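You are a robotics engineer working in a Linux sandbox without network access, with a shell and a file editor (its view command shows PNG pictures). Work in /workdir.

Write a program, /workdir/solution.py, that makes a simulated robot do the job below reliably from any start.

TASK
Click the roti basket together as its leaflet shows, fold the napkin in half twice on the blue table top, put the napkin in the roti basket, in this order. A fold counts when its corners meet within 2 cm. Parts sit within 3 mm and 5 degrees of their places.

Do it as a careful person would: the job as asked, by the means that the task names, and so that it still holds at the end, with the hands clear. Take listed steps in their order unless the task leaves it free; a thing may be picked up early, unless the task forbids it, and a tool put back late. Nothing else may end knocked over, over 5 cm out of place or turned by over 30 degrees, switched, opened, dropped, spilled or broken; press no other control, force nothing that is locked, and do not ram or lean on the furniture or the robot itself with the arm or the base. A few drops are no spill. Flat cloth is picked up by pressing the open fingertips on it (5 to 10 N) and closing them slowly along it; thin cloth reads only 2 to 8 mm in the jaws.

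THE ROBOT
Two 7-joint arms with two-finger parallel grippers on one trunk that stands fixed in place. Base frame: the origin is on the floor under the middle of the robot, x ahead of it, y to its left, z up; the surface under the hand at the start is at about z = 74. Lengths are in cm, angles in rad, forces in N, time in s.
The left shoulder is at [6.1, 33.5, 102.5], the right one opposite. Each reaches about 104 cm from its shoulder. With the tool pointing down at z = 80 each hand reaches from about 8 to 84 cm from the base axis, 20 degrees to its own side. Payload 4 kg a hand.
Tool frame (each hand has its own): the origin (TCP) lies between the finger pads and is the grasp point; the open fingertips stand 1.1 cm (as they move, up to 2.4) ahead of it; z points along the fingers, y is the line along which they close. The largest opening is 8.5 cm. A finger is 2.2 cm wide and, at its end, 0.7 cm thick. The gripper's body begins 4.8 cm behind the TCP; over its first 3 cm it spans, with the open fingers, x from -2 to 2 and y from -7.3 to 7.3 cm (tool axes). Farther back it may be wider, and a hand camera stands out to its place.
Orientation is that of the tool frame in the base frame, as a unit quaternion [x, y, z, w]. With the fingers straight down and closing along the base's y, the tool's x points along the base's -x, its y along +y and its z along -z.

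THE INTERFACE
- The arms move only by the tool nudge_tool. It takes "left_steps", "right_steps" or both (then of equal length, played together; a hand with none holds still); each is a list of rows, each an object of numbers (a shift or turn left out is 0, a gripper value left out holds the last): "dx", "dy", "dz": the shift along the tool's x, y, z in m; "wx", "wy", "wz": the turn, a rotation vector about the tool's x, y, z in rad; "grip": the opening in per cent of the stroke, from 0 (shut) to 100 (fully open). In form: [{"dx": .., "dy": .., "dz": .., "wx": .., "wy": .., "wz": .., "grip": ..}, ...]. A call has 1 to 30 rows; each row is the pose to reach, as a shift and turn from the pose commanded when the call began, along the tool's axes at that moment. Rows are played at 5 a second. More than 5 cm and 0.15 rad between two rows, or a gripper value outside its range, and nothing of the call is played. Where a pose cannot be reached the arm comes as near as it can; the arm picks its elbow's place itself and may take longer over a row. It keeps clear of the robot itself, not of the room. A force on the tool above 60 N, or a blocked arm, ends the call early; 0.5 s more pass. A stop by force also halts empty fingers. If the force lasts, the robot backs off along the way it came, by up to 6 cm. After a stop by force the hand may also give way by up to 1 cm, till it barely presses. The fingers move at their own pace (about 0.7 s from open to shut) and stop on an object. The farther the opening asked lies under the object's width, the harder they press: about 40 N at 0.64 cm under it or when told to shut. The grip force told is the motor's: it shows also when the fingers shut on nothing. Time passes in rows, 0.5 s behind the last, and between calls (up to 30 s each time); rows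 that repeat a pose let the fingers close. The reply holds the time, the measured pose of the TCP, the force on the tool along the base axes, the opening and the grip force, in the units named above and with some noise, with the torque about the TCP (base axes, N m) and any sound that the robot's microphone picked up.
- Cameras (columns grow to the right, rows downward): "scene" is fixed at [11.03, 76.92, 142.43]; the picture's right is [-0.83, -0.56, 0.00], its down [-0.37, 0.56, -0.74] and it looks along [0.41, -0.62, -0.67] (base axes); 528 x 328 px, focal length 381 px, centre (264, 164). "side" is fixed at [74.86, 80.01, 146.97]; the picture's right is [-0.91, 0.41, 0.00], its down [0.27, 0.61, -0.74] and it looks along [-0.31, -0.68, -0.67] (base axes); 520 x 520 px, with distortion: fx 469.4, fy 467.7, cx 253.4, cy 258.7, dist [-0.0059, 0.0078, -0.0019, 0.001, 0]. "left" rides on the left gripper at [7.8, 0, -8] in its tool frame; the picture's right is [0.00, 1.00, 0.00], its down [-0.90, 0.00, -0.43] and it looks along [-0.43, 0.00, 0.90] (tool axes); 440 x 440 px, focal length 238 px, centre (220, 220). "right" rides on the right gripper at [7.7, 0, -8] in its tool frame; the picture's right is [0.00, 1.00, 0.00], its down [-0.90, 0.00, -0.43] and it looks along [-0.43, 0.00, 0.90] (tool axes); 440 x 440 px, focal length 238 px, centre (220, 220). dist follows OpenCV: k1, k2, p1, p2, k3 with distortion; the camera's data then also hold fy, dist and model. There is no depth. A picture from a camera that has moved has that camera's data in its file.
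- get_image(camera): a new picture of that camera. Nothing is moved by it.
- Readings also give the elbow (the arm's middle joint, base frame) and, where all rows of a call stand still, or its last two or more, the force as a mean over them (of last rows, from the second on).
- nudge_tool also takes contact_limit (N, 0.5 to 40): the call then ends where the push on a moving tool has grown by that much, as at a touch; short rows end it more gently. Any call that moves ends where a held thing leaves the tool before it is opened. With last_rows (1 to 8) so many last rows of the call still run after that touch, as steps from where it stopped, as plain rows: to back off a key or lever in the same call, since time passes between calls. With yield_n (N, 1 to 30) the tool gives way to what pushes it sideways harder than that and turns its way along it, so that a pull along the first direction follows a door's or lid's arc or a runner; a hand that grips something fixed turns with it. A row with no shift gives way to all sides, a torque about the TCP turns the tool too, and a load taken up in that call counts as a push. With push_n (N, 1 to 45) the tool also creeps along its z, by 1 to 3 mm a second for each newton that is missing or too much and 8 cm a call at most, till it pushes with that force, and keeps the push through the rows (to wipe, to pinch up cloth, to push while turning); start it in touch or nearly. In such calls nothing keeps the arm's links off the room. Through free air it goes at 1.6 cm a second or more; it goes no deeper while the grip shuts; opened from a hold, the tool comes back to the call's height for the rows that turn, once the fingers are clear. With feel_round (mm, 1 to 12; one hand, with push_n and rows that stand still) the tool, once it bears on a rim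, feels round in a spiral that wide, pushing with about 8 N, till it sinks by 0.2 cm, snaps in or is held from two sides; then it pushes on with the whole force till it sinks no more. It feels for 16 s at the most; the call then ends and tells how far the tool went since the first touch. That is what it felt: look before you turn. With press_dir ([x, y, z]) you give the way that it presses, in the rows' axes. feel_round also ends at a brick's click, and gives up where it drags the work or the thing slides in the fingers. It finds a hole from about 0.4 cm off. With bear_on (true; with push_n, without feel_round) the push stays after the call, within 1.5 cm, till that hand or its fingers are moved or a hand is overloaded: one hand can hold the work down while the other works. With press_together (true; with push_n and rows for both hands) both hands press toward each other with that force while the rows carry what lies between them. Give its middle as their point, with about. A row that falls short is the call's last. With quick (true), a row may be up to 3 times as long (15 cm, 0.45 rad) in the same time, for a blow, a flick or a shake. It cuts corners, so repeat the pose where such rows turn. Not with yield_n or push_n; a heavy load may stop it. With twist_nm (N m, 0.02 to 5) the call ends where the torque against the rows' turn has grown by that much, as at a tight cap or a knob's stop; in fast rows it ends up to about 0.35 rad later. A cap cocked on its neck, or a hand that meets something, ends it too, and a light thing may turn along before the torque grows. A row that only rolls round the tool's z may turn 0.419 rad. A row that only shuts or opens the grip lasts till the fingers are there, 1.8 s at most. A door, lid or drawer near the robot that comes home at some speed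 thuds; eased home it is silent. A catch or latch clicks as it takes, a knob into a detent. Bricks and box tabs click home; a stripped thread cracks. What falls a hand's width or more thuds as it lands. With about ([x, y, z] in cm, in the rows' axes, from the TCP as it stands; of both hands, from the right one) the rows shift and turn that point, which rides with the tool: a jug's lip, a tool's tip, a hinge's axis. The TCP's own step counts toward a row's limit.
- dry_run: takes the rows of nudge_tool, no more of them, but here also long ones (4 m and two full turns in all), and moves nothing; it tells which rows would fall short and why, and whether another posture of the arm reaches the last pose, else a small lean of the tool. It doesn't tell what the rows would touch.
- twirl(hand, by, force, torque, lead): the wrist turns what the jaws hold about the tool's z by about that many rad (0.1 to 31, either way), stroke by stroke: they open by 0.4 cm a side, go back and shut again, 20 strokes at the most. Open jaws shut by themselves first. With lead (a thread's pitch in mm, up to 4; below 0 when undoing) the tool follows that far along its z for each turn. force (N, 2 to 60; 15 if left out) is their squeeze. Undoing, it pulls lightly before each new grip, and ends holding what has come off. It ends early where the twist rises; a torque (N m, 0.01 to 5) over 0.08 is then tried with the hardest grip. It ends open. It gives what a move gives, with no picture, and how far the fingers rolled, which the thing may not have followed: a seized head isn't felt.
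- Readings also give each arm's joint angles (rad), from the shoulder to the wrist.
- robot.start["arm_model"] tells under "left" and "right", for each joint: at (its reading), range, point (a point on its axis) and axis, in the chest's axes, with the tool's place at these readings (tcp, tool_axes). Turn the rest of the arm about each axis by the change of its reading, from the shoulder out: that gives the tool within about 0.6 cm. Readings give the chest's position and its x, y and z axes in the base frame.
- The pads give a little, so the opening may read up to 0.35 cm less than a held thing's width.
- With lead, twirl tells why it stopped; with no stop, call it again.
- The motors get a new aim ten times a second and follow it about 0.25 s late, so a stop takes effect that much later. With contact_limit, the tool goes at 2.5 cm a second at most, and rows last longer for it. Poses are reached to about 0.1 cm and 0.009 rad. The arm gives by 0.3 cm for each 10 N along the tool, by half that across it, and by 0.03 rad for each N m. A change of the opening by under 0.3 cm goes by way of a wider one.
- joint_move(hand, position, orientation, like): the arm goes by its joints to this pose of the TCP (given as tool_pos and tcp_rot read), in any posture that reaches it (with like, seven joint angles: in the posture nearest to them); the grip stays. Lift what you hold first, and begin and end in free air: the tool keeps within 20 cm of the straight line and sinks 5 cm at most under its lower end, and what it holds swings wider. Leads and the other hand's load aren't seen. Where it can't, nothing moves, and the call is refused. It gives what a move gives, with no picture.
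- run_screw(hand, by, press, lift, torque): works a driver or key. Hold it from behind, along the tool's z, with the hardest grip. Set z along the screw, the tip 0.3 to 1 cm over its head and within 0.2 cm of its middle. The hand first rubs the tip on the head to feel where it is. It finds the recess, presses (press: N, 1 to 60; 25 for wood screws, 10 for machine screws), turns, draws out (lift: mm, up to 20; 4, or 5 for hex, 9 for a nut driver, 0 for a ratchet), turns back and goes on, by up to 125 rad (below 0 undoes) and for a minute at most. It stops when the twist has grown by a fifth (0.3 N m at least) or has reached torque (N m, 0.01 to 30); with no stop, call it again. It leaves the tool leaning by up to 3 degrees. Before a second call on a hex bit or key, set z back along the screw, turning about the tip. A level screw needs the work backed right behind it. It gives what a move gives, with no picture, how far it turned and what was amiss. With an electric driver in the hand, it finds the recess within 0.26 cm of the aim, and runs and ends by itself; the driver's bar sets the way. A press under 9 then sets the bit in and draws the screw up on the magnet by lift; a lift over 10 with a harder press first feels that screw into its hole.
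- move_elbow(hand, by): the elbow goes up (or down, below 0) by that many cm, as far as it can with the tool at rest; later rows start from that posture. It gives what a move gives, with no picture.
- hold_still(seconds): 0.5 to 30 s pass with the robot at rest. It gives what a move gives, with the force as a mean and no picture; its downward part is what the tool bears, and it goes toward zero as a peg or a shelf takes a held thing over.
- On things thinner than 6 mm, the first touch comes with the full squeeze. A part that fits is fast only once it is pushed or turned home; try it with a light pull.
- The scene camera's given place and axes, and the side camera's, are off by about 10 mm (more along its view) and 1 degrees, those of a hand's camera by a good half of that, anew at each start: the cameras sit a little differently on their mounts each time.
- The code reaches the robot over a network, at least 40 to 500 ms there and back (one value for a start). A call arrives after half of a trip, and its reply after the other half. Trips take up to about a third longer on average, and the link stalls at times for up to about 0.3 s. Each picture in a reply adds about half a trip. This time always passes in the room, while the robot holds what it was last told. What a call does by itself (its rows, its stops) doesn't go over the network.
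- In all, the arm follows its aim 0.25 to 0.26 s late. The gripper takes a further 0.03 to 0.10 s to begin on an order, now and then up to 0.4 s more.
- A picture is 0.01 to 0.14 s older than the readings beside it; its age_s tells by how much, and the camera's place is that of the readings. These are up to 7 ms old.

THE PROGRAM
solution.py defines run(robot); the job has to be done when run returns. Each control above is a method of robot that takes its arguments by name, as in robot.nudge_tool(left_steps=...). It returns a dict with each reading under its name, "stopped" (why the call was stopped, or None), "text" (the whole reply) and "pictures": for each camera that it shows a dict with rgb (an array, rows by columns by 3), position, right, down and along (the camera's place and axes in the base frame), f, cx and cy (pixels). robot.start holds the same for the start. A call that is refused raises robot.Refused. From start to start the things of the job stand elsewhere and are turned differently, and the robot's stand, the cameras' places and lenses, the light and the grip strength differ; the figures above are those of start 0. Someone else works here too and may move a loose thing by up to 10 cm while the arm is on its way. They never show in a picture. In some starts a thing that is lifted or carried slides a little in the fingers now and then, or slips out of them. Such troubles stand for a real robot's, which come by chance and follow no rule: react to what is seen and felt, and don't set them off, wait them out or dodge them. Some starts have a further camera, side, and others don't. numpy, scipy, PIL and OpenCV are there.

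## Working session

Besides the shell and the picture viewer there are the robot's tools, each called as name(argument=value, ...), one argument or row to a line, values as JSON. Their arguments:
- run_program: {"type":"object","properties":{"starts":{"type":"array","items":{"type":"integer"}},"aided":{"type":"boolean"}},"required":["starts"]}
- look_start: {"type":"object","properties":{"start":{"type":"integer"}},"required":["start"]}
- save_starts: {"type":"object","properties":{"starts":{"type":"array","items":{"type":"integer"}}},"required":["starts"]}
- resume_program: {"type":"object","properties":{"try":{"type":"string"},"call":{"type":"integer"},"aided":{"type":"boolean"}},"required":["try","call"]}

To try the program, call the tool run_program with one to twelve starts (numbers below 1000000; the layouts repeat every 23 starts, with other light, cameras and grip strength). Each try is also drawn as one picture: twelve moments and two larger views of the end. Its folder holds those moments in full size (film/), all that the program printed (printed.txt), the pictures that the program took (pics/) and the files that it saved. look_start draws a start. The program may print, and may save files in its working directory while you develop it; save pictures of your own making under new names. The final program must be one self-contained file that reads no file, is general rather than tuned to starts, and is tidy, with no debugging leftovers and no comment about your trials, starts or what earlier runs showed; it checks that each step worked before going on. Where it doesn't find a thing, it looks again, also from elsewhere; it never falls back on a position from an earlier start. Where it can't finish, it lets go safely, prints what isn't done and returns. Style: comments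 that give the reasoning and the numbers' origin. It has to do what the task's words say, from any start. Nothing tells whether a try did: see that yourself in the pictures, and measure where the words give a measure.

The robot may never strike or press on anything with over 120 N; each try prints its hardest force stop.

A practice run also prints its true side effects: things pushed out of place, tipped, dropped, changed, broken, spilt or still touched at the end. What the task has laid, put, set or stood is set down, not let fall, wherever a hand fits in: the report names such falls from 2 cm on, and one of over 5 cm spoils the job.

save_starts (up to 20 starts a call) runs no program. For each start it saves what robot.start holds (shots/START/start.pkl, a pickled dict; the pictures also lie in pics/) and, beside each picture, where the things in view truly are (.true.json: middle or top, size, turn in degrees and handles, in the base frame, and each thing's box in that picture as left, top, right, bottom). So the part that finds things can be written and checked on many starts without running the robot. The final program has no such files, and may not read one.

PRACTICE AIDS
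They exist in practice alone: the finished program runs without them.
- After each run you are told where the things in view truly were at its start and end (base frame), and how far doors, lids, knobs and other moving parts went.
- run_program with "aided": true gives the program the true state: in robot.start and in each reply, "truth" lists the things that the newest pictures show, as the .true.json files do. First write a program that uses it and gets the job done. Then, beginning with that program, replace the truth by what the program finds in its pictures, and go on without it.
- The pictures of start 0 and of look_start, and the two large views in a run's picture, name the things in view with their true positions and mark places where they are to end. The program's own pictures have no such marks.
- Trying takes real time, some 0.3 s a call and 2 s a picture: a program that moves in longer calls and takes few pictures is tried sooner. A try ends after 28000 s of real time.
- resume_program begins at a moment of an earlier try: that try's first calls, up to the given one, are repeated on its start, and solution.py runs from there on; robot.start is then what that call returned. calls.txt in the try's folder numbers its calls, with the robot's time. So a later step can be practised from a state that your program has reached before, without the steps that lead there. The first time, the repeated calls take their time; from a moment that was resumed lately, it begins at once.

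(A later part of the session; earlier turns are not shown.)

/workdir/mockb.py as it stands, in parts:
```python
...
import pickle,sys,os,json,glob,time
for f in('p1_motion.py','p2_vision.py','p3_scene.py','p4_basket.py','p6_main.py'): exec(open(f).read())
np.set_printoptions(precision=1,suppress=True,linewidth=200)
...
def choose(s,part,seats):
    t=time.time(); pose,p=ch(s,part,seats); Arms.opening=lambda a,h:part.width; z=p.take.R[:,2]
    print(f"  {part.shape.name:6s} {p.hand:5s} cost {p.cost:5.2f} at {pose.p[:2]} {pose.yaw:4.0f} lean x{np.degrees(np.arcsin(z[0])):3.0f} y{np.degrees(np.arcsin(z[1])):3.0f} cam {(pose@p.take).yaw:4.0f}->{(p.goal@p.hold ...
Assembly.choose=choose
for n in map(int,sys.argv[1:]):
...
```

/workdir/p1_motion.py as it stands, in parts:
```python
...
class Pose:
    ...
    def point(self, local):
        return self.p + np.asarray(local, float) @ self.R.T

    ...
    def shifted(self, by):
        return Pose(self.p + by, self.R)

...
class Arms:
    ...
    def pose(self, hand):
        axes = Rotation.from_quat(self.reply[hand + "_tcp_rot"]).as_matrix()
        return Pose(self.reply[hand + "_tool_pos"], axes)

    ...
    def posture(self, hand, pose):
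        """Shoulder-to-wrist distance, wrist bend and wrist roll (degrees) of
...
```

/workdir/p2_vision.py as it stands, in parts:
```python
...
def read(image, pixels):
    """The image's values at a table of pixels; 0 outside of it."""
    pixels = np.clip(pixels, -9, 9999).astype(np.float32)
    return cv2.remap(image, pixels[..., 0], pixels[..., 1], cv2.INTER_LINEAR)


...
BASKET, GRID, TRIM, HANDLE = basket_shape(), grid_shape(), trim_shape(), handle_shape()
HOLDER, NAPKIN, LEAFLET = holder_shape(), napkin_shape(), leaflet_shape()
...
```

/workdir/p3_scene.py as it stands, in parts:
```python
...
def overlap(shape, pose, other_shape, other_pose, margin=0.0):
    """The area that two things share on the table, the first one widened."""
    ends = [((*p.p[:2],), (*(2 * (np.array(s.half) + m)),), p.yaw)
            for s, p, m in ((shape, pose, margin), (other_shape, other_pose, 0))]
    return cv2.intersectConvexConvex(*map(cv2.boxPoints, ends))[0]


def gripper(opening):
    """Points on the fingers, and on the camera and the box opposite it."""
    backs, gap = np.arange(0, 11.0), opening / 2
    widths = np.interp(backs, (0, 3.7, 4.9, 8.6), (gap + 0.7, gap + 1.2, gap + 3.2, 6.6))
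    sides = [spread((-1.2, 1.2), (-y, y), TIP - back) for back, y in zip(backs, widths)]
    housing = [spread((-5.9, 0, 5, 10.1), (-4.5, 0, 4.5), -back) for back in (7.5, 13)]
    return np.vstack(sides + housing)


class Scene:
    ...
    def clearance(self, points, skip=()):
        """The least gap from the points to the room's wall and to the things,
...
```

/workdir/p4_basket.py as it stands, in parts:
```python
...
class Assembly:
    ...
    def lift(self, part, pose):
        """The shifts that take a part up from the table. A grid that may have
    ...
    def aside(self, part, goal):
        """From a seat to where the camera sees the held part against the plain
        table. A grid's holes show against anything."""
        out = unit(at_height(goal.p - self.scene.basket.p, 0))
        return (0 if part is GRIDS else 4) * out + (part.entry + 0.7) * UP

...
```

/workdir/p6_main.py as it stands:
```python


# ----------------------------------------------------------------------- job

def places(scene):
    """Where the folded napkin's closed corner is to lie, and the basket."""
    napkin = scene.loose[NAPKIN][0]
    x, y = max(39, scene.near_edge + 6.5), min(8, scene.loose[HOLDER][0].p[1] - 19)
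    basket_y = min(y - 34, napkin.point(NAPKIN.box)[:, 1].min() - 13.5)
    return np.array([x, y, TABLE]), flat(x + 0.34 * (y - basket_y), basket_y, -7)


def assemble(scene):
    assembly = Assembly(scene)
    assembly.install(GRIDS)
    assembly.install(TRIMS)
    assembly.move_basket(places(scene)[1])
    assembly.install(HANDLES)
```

```bash
cd /workdir && python - <<'E'
s=open('p3_scene.py').read()
a=s.index('    ends = [((*p.p'); b=s.index('def gripper')
s=s[:a]+'''    def outline(shape, pose, margin):
        corners = shape.box[[0, 2, 6, 4]]
        return pose.point(corners + margin * np.sign(corners))[:, :2].astype(np.float32)

    return cv2.intersectConvexConvex(outline(shape, pose, margin),
                                     outline(other_shape, other_pose, 0))[0]


'''+s[b:]
open('p3_scene.py','w').write(s)
E
sed -i 's/z=p.take.R\[:,2\]/z=(pose@p.take).R[:,2]/' mockb.py; time python mockb.py $(seq 0 22) 2>&1 | cut -c1-130
```

```text
## 0 E 35.2 leaflet 1 F [ 55.3 -31.9]
  grid   right cost  0.43 at [49.2 22.5] -179 lean x 12 y  0 cam    1->  -3 to [ 57.9 -32.9  75.2]  177  0.1s
  grid   left  cost  1.04 at [48.7 42.1] -111 lean x  0 y  0 cam   69->  90 to [43.2 24.  74.8]  -90 STOP 1.8s
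  grid   right cost  0.46 at [43.2 24. ]  -90 lean x  0 y 12 cam   90->  -3 to [ 57.3 -42.9  75.2]  177  0.0s
  trim   right cost  1.36 at [ 43.7 -29.8]  -89 lean x  0 y  0 cam  -89-> -93 to [ 47.5 -37.4  79. ]  -93  0.1s
  trim   right cost  0.52 at [ 74.8 -32.1]  -77 lean x  0 y  0 cam  -77-> -93 to [ 67.7 -38.4  79. ]  -93  0.0s
  handle right cost  1.61 at [68.  26.8]    0 lean x 35 y 20 cam  164->  67 to [ 66.1 -33.2  82.1]  -97  0.5s
  handle left  cost  0.83 at [68.  33.8]    0 lean x 15 y 14 cam   -4->-101 to [ 44.5 -30.6  82.1]  -97  0.2s
   STRAIN 2 (3, 'right') (np.float64(1.55), array([ 53.2, -33.3,  98.7]), array([  54.7,   69.6, -179.8]))
## 1 E 35.2 leaflet 1 F [ 56.6 -42.4]
  grid   right cost  0.03 at [56.5  8.5]   -4 lean x  0 y  0 cam   -4->   4 to [ 55.3 -40.5  75.2]    4  0.1s
  grid   left  cost  0.29 at [48.8 29.5]  -46 lean x  0 y  0 cam  -46->   0 to [49.2 16.  74.8]    0 STOP 2.5s
  grid   right cost  0.03 at [49.2 16. ]    0 lean x  0 y  0 cam    0->   4 to [ 56.1 -50.5  75.2]    4  0.0s
  trim   right cost  0.08 at [ 38.9 -45.9] -111 lean x  0 y  0 cam -111-> -86 to [ 45.6 -46.2  79. ]  -86  0.1s
  trim   right cost  0.53 at [ 77.6 -49.4]  145 lean x  8 y -6 cam  -35-> -86 to [ 65.8 -44.8  79. ]   94  0.0s
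  handle right cost  1.03 at [68.  16.8]    0 lean x 35 y -0 cam  180->  83 to [ 45.7 -41.1  82.1]  -97  0.6s
  handle right cost  1.40 at [68.  23.8]    0 lean x 35 y 12 cam  170->  73 to [ 67.4 -43.7  82.1]  -97  0.1s
   STRAIN 1 (3, 'right') (np.float64(1.02), array([ 41.6, -49.5, 109.1]), array([ 54.2,  83.1, 155.8]))
## 2 E 35.2 leaflet 1 F [ 53.6 -27.1]
  grid   right cost  0.49 at [48.7 18.9]   -1 lean x 12 y -0 cam   -1->  -5 to [ 56.3 -28.5  75.2]   -5  0.1s
  grid   left  cost  1.83 at [49.5 39. ]  158 lean x  0 y  0 cam  -22-> -90 to [43.2 20.  75. ]   90 STOP 2.6s
  grid   right cost  0.09 at [43.2 20. ]   90 lean x  0 y  0 cam   90->  -5 to [ 55.5 -38.5  75.2]   -5  0.1s
  trim   right cost  0.54 at [ 40.6 -25.5]  -97 lean x  1 y 10 cam  -97-> -95 to [ 45.8 -32.6  79. ]  -95  0.1s
  trim   right cost  0.86 at [ 85.8 -35.1] -177 lean x 30 y  1 cam    3->  85 to [ 66.  -34.4  79. ]  -95  0.0s
  handle right cost  1.61 at [68.  26.8]    0 lean x 35 y 20 cam  164->  67 to [ 64.5 -28.4  82.1]  -97  0.6s
  handle left  cost  0.46 at [68.  33.8]    0 lean x 15 y  0 cam    0-> -97 to [ 42.8 -25.8  82.1]  -97  0.2s
   STRAIN 1 (3, 'right') (np.float64(1.47), array([ 44.9, -30.6, 106.6]), array([  52.8,   78.8, -176. ]))
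## 3 E 40.2 leaflet 1 F [ 58.3 -26. ]
  grid   left  cost  2.07 at [55.1 31.2] -175 lean x  0 y  0 cam    5->  90 to [48.2 16.  75. ]  -90 STOP 3.1s
  grid   right cost  0.09 at [48.2 16. ]  -90 lean x  0 y  0 cam   90-> -16 to [ 64.7 -26.3  75.2]  164  0.1s
  grid   left  cost  2.38 at [50.6 54. ] -117 lean x  0 y  0 cam   63->  90 to [48.2 16.  75. ]  -90 STOP 1.8s
  grid   right cost  0.09 at [48.2 16. ]  -90 lean x  0 y  0 cam   90-> -16 to [ 61.9 -36.1  75.2]  164  0.0s
  trim   right cost  1.60 at [ 82.1 -18.1]  -76 lean x 22 y -5 cam  -79-> -30 to [ 70.2 -14.   75.3]  -30 STOP 2.6s
  trim   right cost  0.93 at [ 70.2 -14. ]  -30 lean x  9 y -5 cam  -30->  74 to [ 73. -34.  79.]   74  0.1s
  trim   right cost  0.01 at [ 45.1 -14.4]  -97 lean x  0 y  0 cam   83->  74 to [ 53.6 -28.4  79. ] -106  0.1s
  handle left  cost  2.19 at [73.  36.8]    0 lean x 25 y 31 cam  -15->-112 to [ 69.1 -27.3  82.1]  -97  0.6s
  handle left  cost  0.55 at [73.  43.8]    0 lean x 15 y  0 cam    0-> -97 to [ 47.4 -24.7  82.1]  -97  0.2s
   STRAIN 2 (1, 'right') (np.float64(1.22), array([ 49.9, -21.6, 103.3]), array([  55.6,   76.1, -164.9]))
## 4 E 30.200000000000003 leaflet 1 F [ 53.7 -36.9]
  grid   right cost  0.02 at [46.2 17.3]   20 lean x  0 y  0 cam   20->   0 to [ 50.1 -34.2  75.2]    0  0.1s
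  grid   left  cost  0.25 at [45.3 33.1] -177 lean x  0 y  0 cam    3->  -0 to [44.2 20.  74.8]  180 STOP 2.3s
  grid   right cost  0.02 at [44.2 20. ]  180 lean x  0 y  0 cam   -0->  -0 to [ 50.1 -44.2  75.2]  180  0.0s
  trim   right cost  3.94 at [ 36.3 -37. ]   87 lean x  1 y 10 cam  -93-> -90 to [ 40.  -39.2  79. ]   90  0.1s
  trim   right cost  0.01 at [ 66.6 -32.6]  -75 lean x  0 y  0 cam  -75-> -90 to [ 60.2 -39.2  79. ]  -90  0.0s
  handle right cost  1.13 at [63.  21.8]    0 lean x 35 y -0 cam  180->  83 to [ 64.5 -38.3  82.1]  -97  0.5s
  handle left  cost  1.05 at [63.  28.7]    0 lean x 15 y 14 cam   -4->-101 to [ 42.9 -35.6  82.1]  -97  0.2s
   STRAIN 1 (3, 'right') (np.float64(1.09), array([ 47.9, -49.3, 107.5]), array([ 57.4,  83. , 159.3]))
## 5 E 30.200000000000003 leaflet 1 F [ 50.6 -26. ]
  grid   left  cost  0.70 at [44.1 32.6]   -3 lean x-12 y  1 cam   -3-> 173 to [ 51.1 -21.1  75.2]  173  0.1s
  grid   left  cost  2.08 at [46.  51.4] -155 lean x  0 y  0 cam   25->  90 to [38.2 24.  75. ]  -90 STOP 1.6s
  grid   right cost  0.12 at [38.2 24. ]  -90 lean x  0 y  0 cam   90->  -7 to [ 49.9 -31.1  75.2]  173  0.0s
  trim   left  cost  0.25 at [ 33.7 -25.5]  -94 lean x -1 y-10 cam  -94-> -97 to [ 40.4 -24.9  79. ]  -97  0.1s
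  trim   right cost  0.27 at [ 73.1 -18.4]   63 lean x  5 y  9 cam   63->  83 to [ 60.6 -27.3  79. ]   83  0.0s
  handle left  cost  1.35 at [63.  36.8]    0 lean x 15 y 34 cam   -9->-106 to [ 61.4 -27.3  82.1]  -97  0.5s
  handle left  cost  0.46 at [63.  43.8]    0 lean x  0 y 15 cam    0-> -97 to [ 39.7 -24.7  82.1]  -97  0.2s
   STRAIN 2 (1, 'right') (np.float64(1.27), array([ 48.9, -23.7,  99.7]), array([  52.4,   68.9, -167.1]))
## 6 E 40.2 leaflet 0 F [ 58.3 -26. ]
  grid   left  cost  1.63 at [52.8 29.9]   11 lean x  0 y  0 cam   11->  90 to [48.2 16.  75. ]   90 STOP 2.2s
  grid   right cost  0.08 at [48.2 16. ]   90 lean x  0 y  0 cam   90->   1 to [ 63.2 -26.2  75.2]    1  0.1s
  grid   left  cost  3.61 at [57.  48.5]  -15 lean x 12 y -3 cam  -15->   1 to [ 63.  -16.2  75.2]    1  0.0s
  trim   right cost  5.26 at [ 78.6 -22.8]  103 lean x  5 y 22 cam  107->  30 to [ 68.2 -42.   75.3]   30 STOP 1.9s
  trim   right cost  0.31 at [ 47.2 -29.8] -109 lean x  3 y  9 cam -109-> -90 to [ 46.2 -32.   75.3]  -90 STOP 2.0s
  trim   right cost  0.00 at [ 46.2 -32. ]  -90 lean x  0 y  0 cam  -90-> -89 to [ 53.  -21.4  79. ]  -89  0.1s
  trim   right cost  4.97 at [ 68.2 -42. ]   30 lean x 17 y 10 cam   30->  91 to [ 73.2 -21.   79. ]   91  1.8s
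  handle left  cost  2.19 at [73.  36.8]    0 lean x 25 y 31 cam  -15->-112 to [ 69.1 -27.3  82.1]  -97  0.5s
  handle left  cost  0.54 at [73.  43.7]    0 lean x 15 y  0 cam    0-> -97 to [ 47.4 -24.7  82.1]  -97  0.2s
   STRAIN 7 (1, 'right') (np.float64(1.16), array([ 50.9, -19.1,  99.8]), array([  55. ,   71.4, -162.3]))
## 7 E 35.2 leaflet 1 F [ 56.1 -34.5]
  grid   right cost  0.40 at [48.1 22.2]   30 lean x 10 y  6 cam   30->   5 to [ 56.4 -42.8  75.2]    5  0.1s
  grid   left  cost  0.65 at [48.1 43.8]  131 lean x  0 y  0 cam  -49-> -90 to [43.2 22.  74.8]   90 STOP 1.8s
  grid   right cost  0.20 at [43.2 22. ]   90 lean x  0 y  0 cam   90->   5 to [ 55.6 -32.8  75.2]    5  0.0s
  trim   right cost  1.35 at [ 39.8 -30. ]  -91 lean x  0 y  0 cam  -91-> -85 to [ 45.9 -38.7  79. ]  -85  0.1s
  trim   right cost  2.74 at [ 87.3 -27.1]  -20 lean x 28 y-10 cam  -20-> -85 to [ 66.1 -36.9  79. ]  -85  0.0s
  handle right cost  1.61 at [68.  26.8]    0 lean x 35 y 20 cam  164->  67 to [ 67.  -35.8  82.1]  -97  0.6s
  handle left  cost  0.92 at [68.  33.8]    0 lean x 15 y 14 cam   -4->-101 to [ 45.3 -33.2  82.1]  -97  0.2s
   STRAIN 1 (3, 'right') (np.float64(1.49), array([ 54.5, -31. ,  99.3]), array([  56.2,   71.7, -177.1]))
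## 8 E 35.2 leaflet 1 F [ 56.6 -35.9]
  grid   right cost  0.46 at [51.8 19.1]    0 lean x 12 y  0 cam    0->   0 to [ 55.3 -42.9  75.2]    0  0.1s
  grid   left  cost  0.36 at [46.5 36.4]   81 lean x  0 y  0 cam  -99-> -90 to [43.2 20.  74.8]   90 STOP 2.5s
  grid   right cost  0.08 at [43.2 20. ]   90 lean x  0 y  0 cam   90->   0 to [ 55.3 -32.9  75.2]    0  0.0s
  trim   right cost  1.38 at [ 39.8 -34.9]   95 lean x  0 y  0 cam   95->  90 to [ 45.2 -37.9  79. ]   90  0.1s
  trim   right cost  0.85 at [ 81.1 -35.7]   75 lean x 19 y -5 cam   75->  90 to [ 73.2 -34.   75.3]   90 STOP 1.3s
  trim   right cost  0.11 at [ 73.2 -34. ]   90 lean x  0 y  0 cam   90->  90 to [ 65.4 -37.9  79. ]   90  0.0s
  handle right cost  1.60 at [68.  26.8]    0 lean x 25 y 23 cam  169->  72 to [ 67.4 -37.2  82.1]  -97  0.6s
  handle left  cost  1.08 at [68.  33.7]    0 lean x 15 y 24 cam   -6->-103 to [ 45.8 -34.5  82.1]  -97  0.2s
   STRAIN 1 (3, 'right') (np.float64(1.33), array([ 47.6, -40.8, 107. ]), array([ 54.9,  80.3, 169.9]))
## 9 E 40.2 leaflet 1 F [ 61.4 -36.9]
  grid   right cost  0.32 at [55.5 14.2]    0 lean x 12 y  0 cam    0->  21 to [ 63.8 -35.5  75.2]   21  0.1s
  grid   left  cost  0.77 at [56.9 32.6]   57 lean x  0 y  0 cam   57->   0 to [54.2 14.  74.8]    0 STOP 2.0s
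  grid   right cost  0.28 at [54.2 14. ]    0 lean x  0 y  0 cam    0->  21 to [ 67.4 -44.9  75.2]   21  0.0s
  trim   right cost  0.01 at [ 45.9 -37.3]  -79 lean x  0 y  0 cam  -79-> -69 to [ 56.1 -43.8  79. ]  -69  0.1s
  trim   right cost 12.86 at [ 81.3 -12.4]   81 lean x 21 y  7 cam   84->  90 to [ 44.2 -16.   75.3]   90 STOP 1.6s
  trim   right cost  1.54 at [ 44.2 -16. ]   90 lean x  0 y 20 cam   90-> -69 to [ 75.1 -36.6  79. ]  -69  0.1s
  handle right cost  1.71 at [73.  21.8]    0 lean x 35 y 20 cam  164->  67 to [ 72.2 -38.2  82.1]  -97  0.6s
  handle left  cost  1.33 at [73.  28.8]    0 lean x 25 y 14 cam   -7->-104 to [ 50.6 -35.6  82.1]  -97  0.2s
   STRAIN 1 (2, 'right') (np.float64(1.4), array([ 46.4, -28.4, 108. ]), array([  54.8,   81.8, -173. ]))
## 10 E 25.200000000000003 leaflet 1 F [ 52.6 -31.9]
  grid   right cost  0.02 at [37.8 23.8]  162 lean x  0 y  0 cam  -18->  -1 to [ 48.4 -37.1  75.2]  179  0.1s
  grid   left  cost  1.52 at [41.8 43.4]  -50 lean x -8 y  9 cam  -50-> 179 to [ 48.6 -27.1  75.2]  179  0.0s
  trim   right cost  0.26 at [ 64.4 -38.9]   78 lean x -2 y-10 cam   78->  89 to [ 58.6 -32.3  79. ]   89  0.2s
  trim   left  cost  0.52 at [ 29.6 -37.1]  109 lean x  6 y-19 cam  -71-> -91 to [ 38.4 -31.9  79. ]   89  0.1s
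  handle right cost  1.09 at [58.  26.8]    0 lean x 25 y 14 cam  173->  76 to [ 63.4 -33.2  82.1]  -97  0.6s
  handle left  cost  0.81 at [58.  33.8]    0 lean x 15 y  0 cam    0-> -97 to [ 41.8 -30.6  82.1]  -97  0.2s
   STRAIN 1 (3, 'right') (np.float64(1.37), array([ 42.9, -38.7, 109. ]), array([ 52.6,  82.3, 171.6]))
## 11 E 35.2 leaflet 1 F [ 55.8 -40. ]
  grid   right cost  0.15 at [50.4 16.7]   23 lean x  0 y  0 cam   23->   0 to [ 56.5 -37.2  75.2]    0  0.1s
  grid   left  cost  0.33 at [47.5 33.9] -167 lean x  0 y  0 cam   13->  -0 to [49.2 16.  74.8]  180 STOP 2.2s
  grid   right cost  0.02 at [49.2 16. ]  180 lean x  0 y  0 cam   -0->  -0 to [ 56.5 -47.2  75.2]  180  0.0s
  trim   right cost  0.33 at [ 40.4 -42.8]  113 lean x  0 y  0 cam  -67-> -90 to [ 46.4 -42.2  79. ]   90  0.1s
  trim   right cost  0.43 at [ 77.5 -39.5] -149 lean x  9 y  5 cam   31->  90 to [ 66.6 -42.2  79. ]  -90  0.0s
  handle right cost  1.12 at [68.  16.8]    0 lean x 35 y -0 cam  180->  83 to [ 66.6 -41.4  82.1]  -97  0.5s
  handle left  cost  1.23 at [68.  23.8]    0 lean x 25 y 14 cam   -7->-104 to [ 44.9 -38.7  82.1]  -97  0.2s
   STRAIN 1 (3, 'right') (np.float64(1.16), array([ 50.3, -47.8, 106.9]), array([ 58.2,  82.7, 162. ]))
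## 12 E 30.200000000000003 leaflet 1 F [ 53.7 -36.9]
  grid   right cost  0.16 at [44.6 21.8]    1 lean x  0 y  0 cam    1->   2 to [ 46.2 -33.   75.2]    2  0.1s
  grid   left  cost  0.41 at [47.  40.4]  120 lean x  0 y  0 cam  -60->  -0 to [44.2 20.  74.8]  180 STOP 1.8s
  grid   right cost  0.02 at [44.2 20. ]  180 lean x  0 y  0 cam   -0->   2 to [ 46.6 -43.   75.2] -178  0.0s
  trim   right cost  0.25 at [ 32.2 -18.4]  -92 lean x -0 y-10 cam   88->  92 to [ 56.5 -37.6  79. ]  -88  0.1s
  trim   right cost  0.33 at [ 73.  -46.6]   46 lean x  7 y  7 cam -134-> -88 to [ 36.3 -38.4  79. ]   92  0.0s
  handle right cost  1.10 at [63.  21.8]    0 lean x 35 y -0 cam  180->  83 to [ 64.5 -38.2  82.1]  -97  0.6s
  handle left  cost  1.07 at [63.  28.8]    0 lean x 15 y 14 cam   -4->-101 to [ 42.9 -35.6  82.1]  -97  0.2s
   STRAIN 1 (3, 'right') (np.float64(1.46), array([ 48.5, -36.5, 101.4]), array([ 51.8,  70.8, 175.7]))
## 13 E 40.2 leaflet 1 F [ 61.4 -41.9]
  grid   right cost  0.06 at [53.5 12.7]  155 lean x  0 y  0 cam  -25->  -0 to [ 61.6 -38.2  75.2]  180  0.1s
  grid   left  cost  0.43 at [59.5 35.1]    2 lean x  0 y  0 cam    2->   0 to [54.2 10.  74.8]    0 STOP 2.1s
  grid   right cost  0.00 at [54.2 10. ]    0 lean x  0 y  0 cam    0->   0 to [ 61.6 -48.2  75.2]    0  0.0s
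  trim   right cost  0.01 at [ 44.2 -43.7]  -81 lean x  0 y  0 cam  -81-> -90 to [ 51.5 -43.2  79. ]  -90  0.1s
  trim   right cost  2.27 at [ 85.9 -35.1]  -85 lean x 20 y  2 cam  -85-> -90 to [ 44.2 -36.   75.3]  -90 STOP 1.2s
  trim   right cost  0.67 at [ 44.2 -36. ]  -90 lean x  0 y  0 cam  -90-> -90 to [ 71.7 -43.2  79. ]  -90  0.0s
  handle right cost  1.37 at [73.  16.8]    0 lean x 35 y 12 cam  170->  73 to [ 72.2 -43.2  82.1]  -97  0.5s
  handle left  cost  1.59 at [73.  23.8]    0 lean x 25 y 31 cam  -15->-112 to [ 50.6 -40.6  82.1]  -97  0.2s
   STRAIN 1 (3, 'right') (np.float64(1.45), array([ 50.9, -37.1, 106. ]), array([ 56.5,  80.2, 175.2]))
## 14 E 35.2 leaflet 0 F [ 55.3 -31.9]
  grid   right cost  0.55 at [49.6 18. ]   -1 lean x 12 y -0 cam  179->  -1 to [ 55.  -32.8  75.2]  179  0.1s
  grid   left  cost  1.01 at [44.6 41.9] -106 lean x  0 y  0 cam   74->  90 to [43.2 24.  74.8]  -90 STOP 2.1s
  grid   right cost  0.47 at [43.2 24. ]  -90 lean x  0 y  0 cam   90->  -1 to [ 54.8 -42.8  75.2]  179  0.0s
  trim   right cost  1.33 at [ 40.  -38.3]   99 lean x  0 y  0 cam   99->  89 to [ 44.8 -37.6  79. ]   89  0.1s
  trim   right cost  0.32 at [ 76.6 -38. ]  167 lean x 10 y -2 cam  -13-> -91 to [ 65. -38.  79.]   89  0.0s
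  handle right cost  1.61 at [68.  26.8]    0 lean x 35 y 20 cam  164->  67 to [ 66.1 -33.2  82.1]  -97  0.5s
  handle left  cost  0.83 at [68.  33.8]    0 lean x 15 y 14 cam   -4->-101 to [ 44.5 -30.6  82.1]  -97  0.2s
   STRAIN 1 (3, 'right') (np.float64(1.51), array([ 44. , -31.8, 107.3]), array([  52.6,   79.8, -177.7]))
## 15 E 30.200000000000003 leaflet 0 F [ 51.9 -30.1]
  grid   right cost  0.22 at [42.2 23.5]   -2 lean x  0 y  0 cam   -2-> -10 to [ 48.8 -42.9  75.2]  -10  0.1s
  grid   left  cost  0.67 at [53.6 42.8]  166 lean x  0 y  0 cam  -14->  -0 to [44.2 22.  74.8]  180 STOP 1.9s
  grid   right cost  0.20 at [44.2 22. ]  180 lean x  0 y  0 cam   -0-> -10 to [ 50.6 -32.9  75.2]  170  0.0s
  trim   left  cost  1.26 at [ 34.3 -39.1]  -83 lean x  2 y-20 cam  -83->-100 to [ 39.7 -36.1  79. ] -100  0.2s
  trim   right cost  0.02 at [ 68.8 -33.6]  103 lean x  0 y  0 cam  103->  80 to [ 59.7 -39.7  79. ]   80  0.0s
  handle right cost  1.35 at [63.  26.8]    0 lean x 35 y 12 cam  170->  73 to [ 62.8 -31.4  82.1]  -97  0.6s
  handle left  cost  0.49 at [63.  33.8]    0 lean x 15 y  0 cam    0-> -97 to [ 41.1 -28.8  82.1]  -97  0.2s
   STRAIN 1 (3, 'right') (np.float64(1.13), array([ 55.5, -50.8,  98.8]), array([ 59.1,  74.2, 160.8]))
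## 16 E 35.2 leaflet 0 F [ 55.4 -32.4]
  grid   right cost  0.47 at [49.5 22.1]    6 lean x 12 y  1 cam    6->   0 to [ 56.  -30.2  75.2]    0  0.1s
  grid   left  cost  1.02 at [51.3 41. ]  -45 lean x  0 y  0 cam  -45->   0 to [49.2 20.  74.8]    0 STOP 2.0s
  grid   right cost  0.40 at [49.2 20. ]    0 lean x  0 y  0 cam    0->   0 to [ 56.  -40.2  75.2]    0  0.0s
  trim   right cost  1.21 at [ 42.8 -43.3]   87 lean x 20 y  9 cam  -90-> -90 to [ 41.2 -54.   75.3]   90 STOP 1.6s
  trim   right cost  0.00 at [ 41.2 -54. ]   90 lean x  0 y  0 cam  -90-> -90 to [ 45.9 -35.2  79. ]   90  0.1s
  trim   right cost  0.83 at [ 85.1 -36.2]  -23 lean x 18 y -8 cam  -23-> -90 to [ 66.1 -35.2  79. ]  -90  0.0s
  handle right cost  1.60 at [68.  26.8]    0 lean x 25 y 23 cam  169->  72 to [ 66.2 -33.7  82.1]  -97  0.5s
  handle left  cost  0.83 at [68.  33.8]    0 lean x 15 y 14 cam   -4->-101 to [ 44.6 -31.1  82.1]  -97  0.1s
   STRAIN 1 (3, 'right') (np.float64(1.33), array([ 51.2, -41.5, 106.2]), array([ 57.3,  81.1, 169.8]))
## 17 E 40.2 leaflet 0 F [ 61.4 -36.9]
  grid   right cost  0.30 at [52.7 16.9]  177 lean x 12 y -1 cam   -3->   1 to [ 62.7 -35.4  75.2] -179  0.1s
  grid   left  cost  0.69 at [52.9 37.1]  111 lean x  0 y  0 cam  -69->  -0 to [54.2 14.  74.8]  180 STOP 2.1s
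  grid   right cost  0.18 at [54.2 14. ]  180 lean x  0 y  0 cam   -0->   1 to [ 62.9 -45.4  75.2] -179  0.0s
  trim   right cost  1.89 at [ 47.6 -39.9]  -76 lean x  5 y-19 cam  -76-> -89 to [ 72.9 -40.2  79. ]  -89  0.1s
  trim   right cost  0.91 at [ 85.8 -35.4]  163 lean x 19 y -6 cam  -17-> -89 to [ 52.7 -40.6  79. ]   91  0.0s
  handle right cost  1.64 at [73.  21.8]    0 lean x 35 y 12 cam  170->  73 to [ 72.2 -38.2  82.1]  -97  0.6s
  handle left  cost  1.31 at [73.  28.8]    0 lean x 25 y 14 cam   -7->-104 to [ 50.6 -35.6  82.1]  -97  0.2s
   STRAIN 1 (3, 'right') (np.float64(1.31), array([ 43.2, -40.4, 101.7]), array([ 48.1,  69.2, 169.1]))
## 18 E 25.200000000000003 leaflet 1 F [ 53.7 -36.9]
  grid   right cost  0.38 at [56.3 13.6] -179 lean x 12 y  0 cam    1-> -98 to [ 54.6 -46.   75.2]   82  0.1s
  grid   right cost  0.91 at [38.7 33.2]   23 lean x 11 y  5 cam -157->  82 to [ 44.6 -44.6  75.2]  -98  0.0s
  trim   right cost  0.81 at [ 31.9 -39. ]   79 lean x  2 y 10 cam -101->  -8 to [ 48.2 -55.3  79. ]  172  0.1s
  trim   right cost  0.07 at [ 69.2 -44.2]  -96 lean x  0 y  0 cam  -96->  -8 to [ 51.  -35.3  79. ]   -8  0.0s
  handle right cost  0.95 at [58.  21.8]    0 lean x 25 y -0 cam  180->  83 to [ 64.5 -38.3  82.1]  -97  0.6s
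  handle left  cost  1.06 at [58.  28.7]    0 lean x 15 y 14 cam   -4->-101 to [ 42.9 -35.6  82.1]  -97  0.2s
   STRAIN 1 (3, 'right') (np.float64(1.08), array([ 47.2, -49.8, 106.2]), array([ 56.2,  80.3, 158.4]))
## 19 E 35.2 leaflet 1 F [ 56.4 -36.9]
  grid   right cost  0.01 at [47.  16.4]   -7 lean x  0 y  0 cam   -7->  -1 to [ 57.5 -35.6  75.2]   -1  0.1s
  grid   left  cost  0.39 at [53. 35.]  106 lean x  0 y  0 cam  -74-> -90 to [43.2 20.  74.8]   90 STOP 2.2s
  grid   right cost  0.08 at [43.2 20. ]   90 lean x  0 y  0 cam   90->  -1 to [ 57.3 -45.6  75.2]   -1  0.0s
  trim   right cost  2.39 at [ 58.7 -25.5]   -7 lean x 10 y -1 cam   -7-> -91 to [ 67.5 -40.8  79. ]  -91  0.1s
  trim   right cost  1.27 at [ 42.7 -36.6]  -90 lean x  0 y  0 cam  -90-> -91 to [ 47.3 -40.4  79. ]  -91  0.1s
  handle right cost  1.33 at [68.  21.8]    0 lean x 35 y 12 cam  170->  73 to [ 67.2 -38.3  82.1]  -97  0.6s
  handle left  cost  1.10 at [68.  28.7]    0 lean x 15 y 24 cam   -6->-103 to [ 45.6 -35.6  82.1]  -97  0.2s
   STRAIN 1 (3, 'right') (np.float64(1.42), array([ 49.9, -38. , 102. ]), array([ 53.4,  72.7, 174.1]))
## 20 E 25.200000000000003 leaflet 1 F [ 50.9 -26.9]
  grid   right cost  0.29 at [38.9 26.3]   13 lean x  0 y  0 cam   13->   7 to [ 45.7 -31.4  75.2]    7  0.1s
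  grid   left  cost  0.58 at [37.8 41.6]   10 lean x  0 y  0 cam   10->   0 to [39.2 24.  74.8]    0 STOP 2.1s
  grid   right cost  0.06 at [39.2 24. ]    0 lean x  0 y  0 cam    0->   7 to [ 46.9 -41.4  75.2]    7  0.0s
  trim   right cost  0.34 at [ 34.5 -16.3]   13 lean x-10 y -2 cam   13-> -83 to [ 36.2 -37.6  79. ]  -83  0.1s
  trim   right cost  0.00 at [ 71.  -29.8]   99 lean x  0 y  0 cam   99->  97 to [ 56.4 -35.2  79. ]   97  0.0s
  handle right cost  1.34 at [58.  31.8]    0 lean x 25 y 23 cam  169->  72 to [ 61.7 -28.2  82.1]  -97  0.6s
  handle left  cost  0.46 at [58.  38.8]    0 lean x  0 y 15 cam    0-> -97 to [ 40.1 -25.6  82.1]  -97  0.2s
   STRAIN 1 (3, 'right') (np.float64(1.55), array([ 51. , -33.5,  99.7]), array([ 52.7,  69.2, 179.8]))
## 21 E 25.200000000000003 leaflet 1 F [ 53.7 -36.9]
  grid   right cost  0.03 at [40.3 17. ]  -19 lean x  0 y  0 cam  -19->  17 to [ 46.7 -47.1  75.2]   17  0.1s
  grid   left  cost  0.37 at [42.9 38. ]  -61 lean x  0 y  0 cam  -61->   0 to [41.2 22.  74.8]    0 STOP 2.2s
  grid   right cost  0.04 at [41.2 22. ]    0 lean x  0 y  0 cam    0->  17 to [ 49.7 -56.7  75.2]   17  0.0s
  trim   right cost  0.07 at [ 47.2 -26.7]   14 lean x  0 y  0 cam   14-> -73 to [ 38.5 -54.9  79. ]  -73  0.1s
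  trim   right cost  0.02 at [ 70.2 -35.1]   82 lean x  0 y  0 cam  -98-> -73 to [ 57.9 -48.9  79. ]  107  0.0s
  handle right cost  0.96 at [58.  21.8]    0 lean x 25 y -0 cam  180->  83 to [ 64.5 -38.3  82.1]  -97  0.7s
  handle left  cost  1.05 at [58.  28.7]    0 lean x 15 y 14 cam   -4->-101 to [ 42.9 -35.6  82.1]  -97  0.2s
   STRAIN 1 (3, 'right') (np.float64(1.02), array([ 51.2, -53.9,  99.3]), array([ 56.9,  72.6, 155.8]))
## 22 E 35.2 leaflet 1 F [ 55.3 -31.9]
  grid   right cost  3.55 at [51.9 24.3]  169 lean x 12 y -2 cam  -11->  -4 to [ 57.5 -31.4  75.2]  176  0.1s
  grid   left  cost  0.95 at [48.4 40.1]  165 lean x  0 y  0 cam  -15-> -90 to [43.2 24.  74.8]   90 STOP 1.9s
  grid   right cost  0.42 at [43.2 24. ]   90 lean x  0 y  0 cam   90->  -4 to [ 56.7 -41.4  75.2]   -4  0.0s
  trim   right cost  0.08 at [ 40.9 -34.6] -104 lean x  0 y  0 cam -104-> -94 to [ 47.  -35.7  79. ]  -94  0.1s
  trim   right cost  1.20 at [ 83.6 -35.8]   53 lean x 18 y 24 cam   53->  86 to [ 67.2 -37.1  79. ]   86  0.0s
  handle right cost  1.59 at [68.  26.8]    0 lean x 25 y 23 cam  169->  72 to [ 66.1 -33.3  82.1]  -97  0.5s
  handle left  cost  0.83 at [68.  33.7]    0 lean x 15 y 14 cam   -4->-101 to [ 44.5 -30.6  82.1]  -97  0.1s
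   STRAIN 3 (3, 'right') (np.float64(1.4), array([ 49.2, -38.9, 104.2]), array([ 54.2,  76.1, 172.8]))
real	1m35.552s
user	1m31.992s
sys	0m0.189s
```

```bash
cd /workdir && python - <<'E'
s=open('mockb.py').read()
s=s.replace("; return pose,p\n","""
    if p.cost>2:
        b=gripper(part.gape); a=s.arms; T=pose@p.take; Q=p.goal@p.hold; L=s.lift(part,pose)[-1]
        print('      take',np.array(a.posture(p.hand,T)),np.array(a.posture(p.hand,T.shifted(L))),{sh.name:round(s.scene.clearance(T.point(b),[pose]+[x for x in s.scene.loose if x is not sh]),1) for sh in(BASKET,LEAFLET,HANDLE)},'goal',np.array(a.posture(p.hand,Q)),np.array(a.posture(p.hand,Q.shifted(s.aside(part,p.goal)))),'leaf',[(l.p,round(l.yaw)) for l in s.scene.loose[LEAFLET]])
    return pose,p
""")
open('mockb.py','w').write(s)
E
python mockb.py 4 6 9 22 7 13 2>&1 | grep -B1 take | cut -c1-260
```

```text
  trim   right cost  3.94 at [ 36.3 -37. ]   87 lean x  1 y 10 cam  -93-> -90 to [ 40.  -39.2  79. ]   90  0.1s
      take [31.6 20.  47.6] [33.3 33.1 60.4] {'basket': np.float64(-0.0), 'leaflet': np.float64(22.9), 'handle': np.float64(22.9)} goal [36.7 32.2 55.7] [33.6 32.  53.5] leaf [(array([76.5, -6.3, 74. ]), 86)]
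--
  grid   left  cost  3.61 at [57.  48.5]  -15 lean x 12 y -3 cam  -15->   1 to [ 63.  -16.2  75.2]    1  0.0s
      take [47.7 27.3 48.8] [49.  37.1 44.4] {'basket': np.float64(51.6), 'leaflet': np.float64(99.8), 'handle': np.float64(7.3)} goal [ 70.9  68.6 -48.6] [ 71.4  74.4 -47.6] leaf []
  trim   right cost  5.26 at [ 78.6 -22.8]  103 lean x  5 y 22 cam  107->  30 to [ 68.2 -42.   75.3]   30 STOP 2.3s
      take [  70.    68.8 -114.2] [  70.6   75.6 -111.2] {'basket': np.float64(0.0), 'leaflet': np.float64(22.9), 'handle': np.float64(22.9)} goal [ 54.4  31.8 -67.1] [ 56.6  37.3 -67.3] leaf []
--
  trim   right cost  4.97 at [ 68.2 -42. ]   30 lean x 17 y 10 cam   30->  91 to [ 73.2 -21.   79. ]   91  1.7s
      take [ 54.4  31.8 -67.1] [ 55.3  39.3 -61.2] {'basket': np.float64(4.5), 'leaflet': np.float64(6.4), 'handle': np.float64(6.4)} goal [ 67.9  71.2 -97.2] [ 72.1  84.4 -92.1] leaf []
  handle left  cost  2.19 at [73.  36.8]    0 lean x 25 y 31 cam  -15->-112 to [ 69.1 -27.3  82.1]  -97  0.6s
      take [ 55.1  41.9 -57.5] [ 55.9  47.3 -44. ] {'basket': np.float64(40.3), 'leaflet': np.float64(80.9), 'handle': np.float64(3.6)} goal [66.2 20.9 65.9] [69.6 30.9 67.8] leaf []
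--
  trim   right cost 12.86 at [ 81.3 -12.4]   81 lean x 21 y  7 cam   84->  90 to [ 44.2 -16.   75.3]   90 STOP 1.7s
      take [ 65.8  39.3 -69. ] [ 66.5  46.4 -68.7] {'basket': np.float64(5.8), 'leaflet': np.float64(4.2), 'handle': np.float64(24.1)} goal [ 40.6  25.4 -93.8] [ 39.3  25.4 -87.7] leaf [(array([ 87.6, -13.5,  74. ]), 87)]
--
  grid   right cost  3.55 at [51.9 24.3]  169 lean x 12 y -2 cam  -11->  -4 to [ 57.5 -31.4  75.2]  176  0.1s
      take [70.9 72.3 70.8] [71.8 81.  69. ] {'basket': np.float64(42.0), 'leaflet': np.float64(22.4), 'handle': np.float64(7.3)} goal [44.7 21.3 11.1] [45.6 28.5 10. ] leaf [(array([81.6, -2.3, 74. ]), 93)]
--
  trim   right cost  2.74 at [ 87.3 -27.1]  -20 lean x 28 y-10 cam  -20-> -85 to [ 66.1 -36.9  79. ]  -85  0.1s
      take [67.  38.6 46. ] [67.5 44.9 42.1] {'basket': np.float64(7.9), 'leaflet': np.float64(0.3), 'handle': np.float64(35.1)} goal [ 60.6  62.8 115.8] [ 64.7  69.9 110.3] leaf [(array([78. ,  3.4, 74. ]), 83)]
--
  trim   right cost  2.27 at [ 85.9 -35.1]  -85 lean x 20 y  2 cam  -85-> -90 to [ 44.2 -36.   75.3]  -90 STOP 1.5s
      take [68.3 47.4 80.9] [68.9 54.6 81.4] {'basket': np.float64(3.8), 'leaflet': np.float64(5.6), 'handle': np.float64(31.7)} goal [38.3 24.3 86.1] [34.9 22.7 88.3] leaf [(array([82.2, -3.2, 74. ]), 96)]
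```

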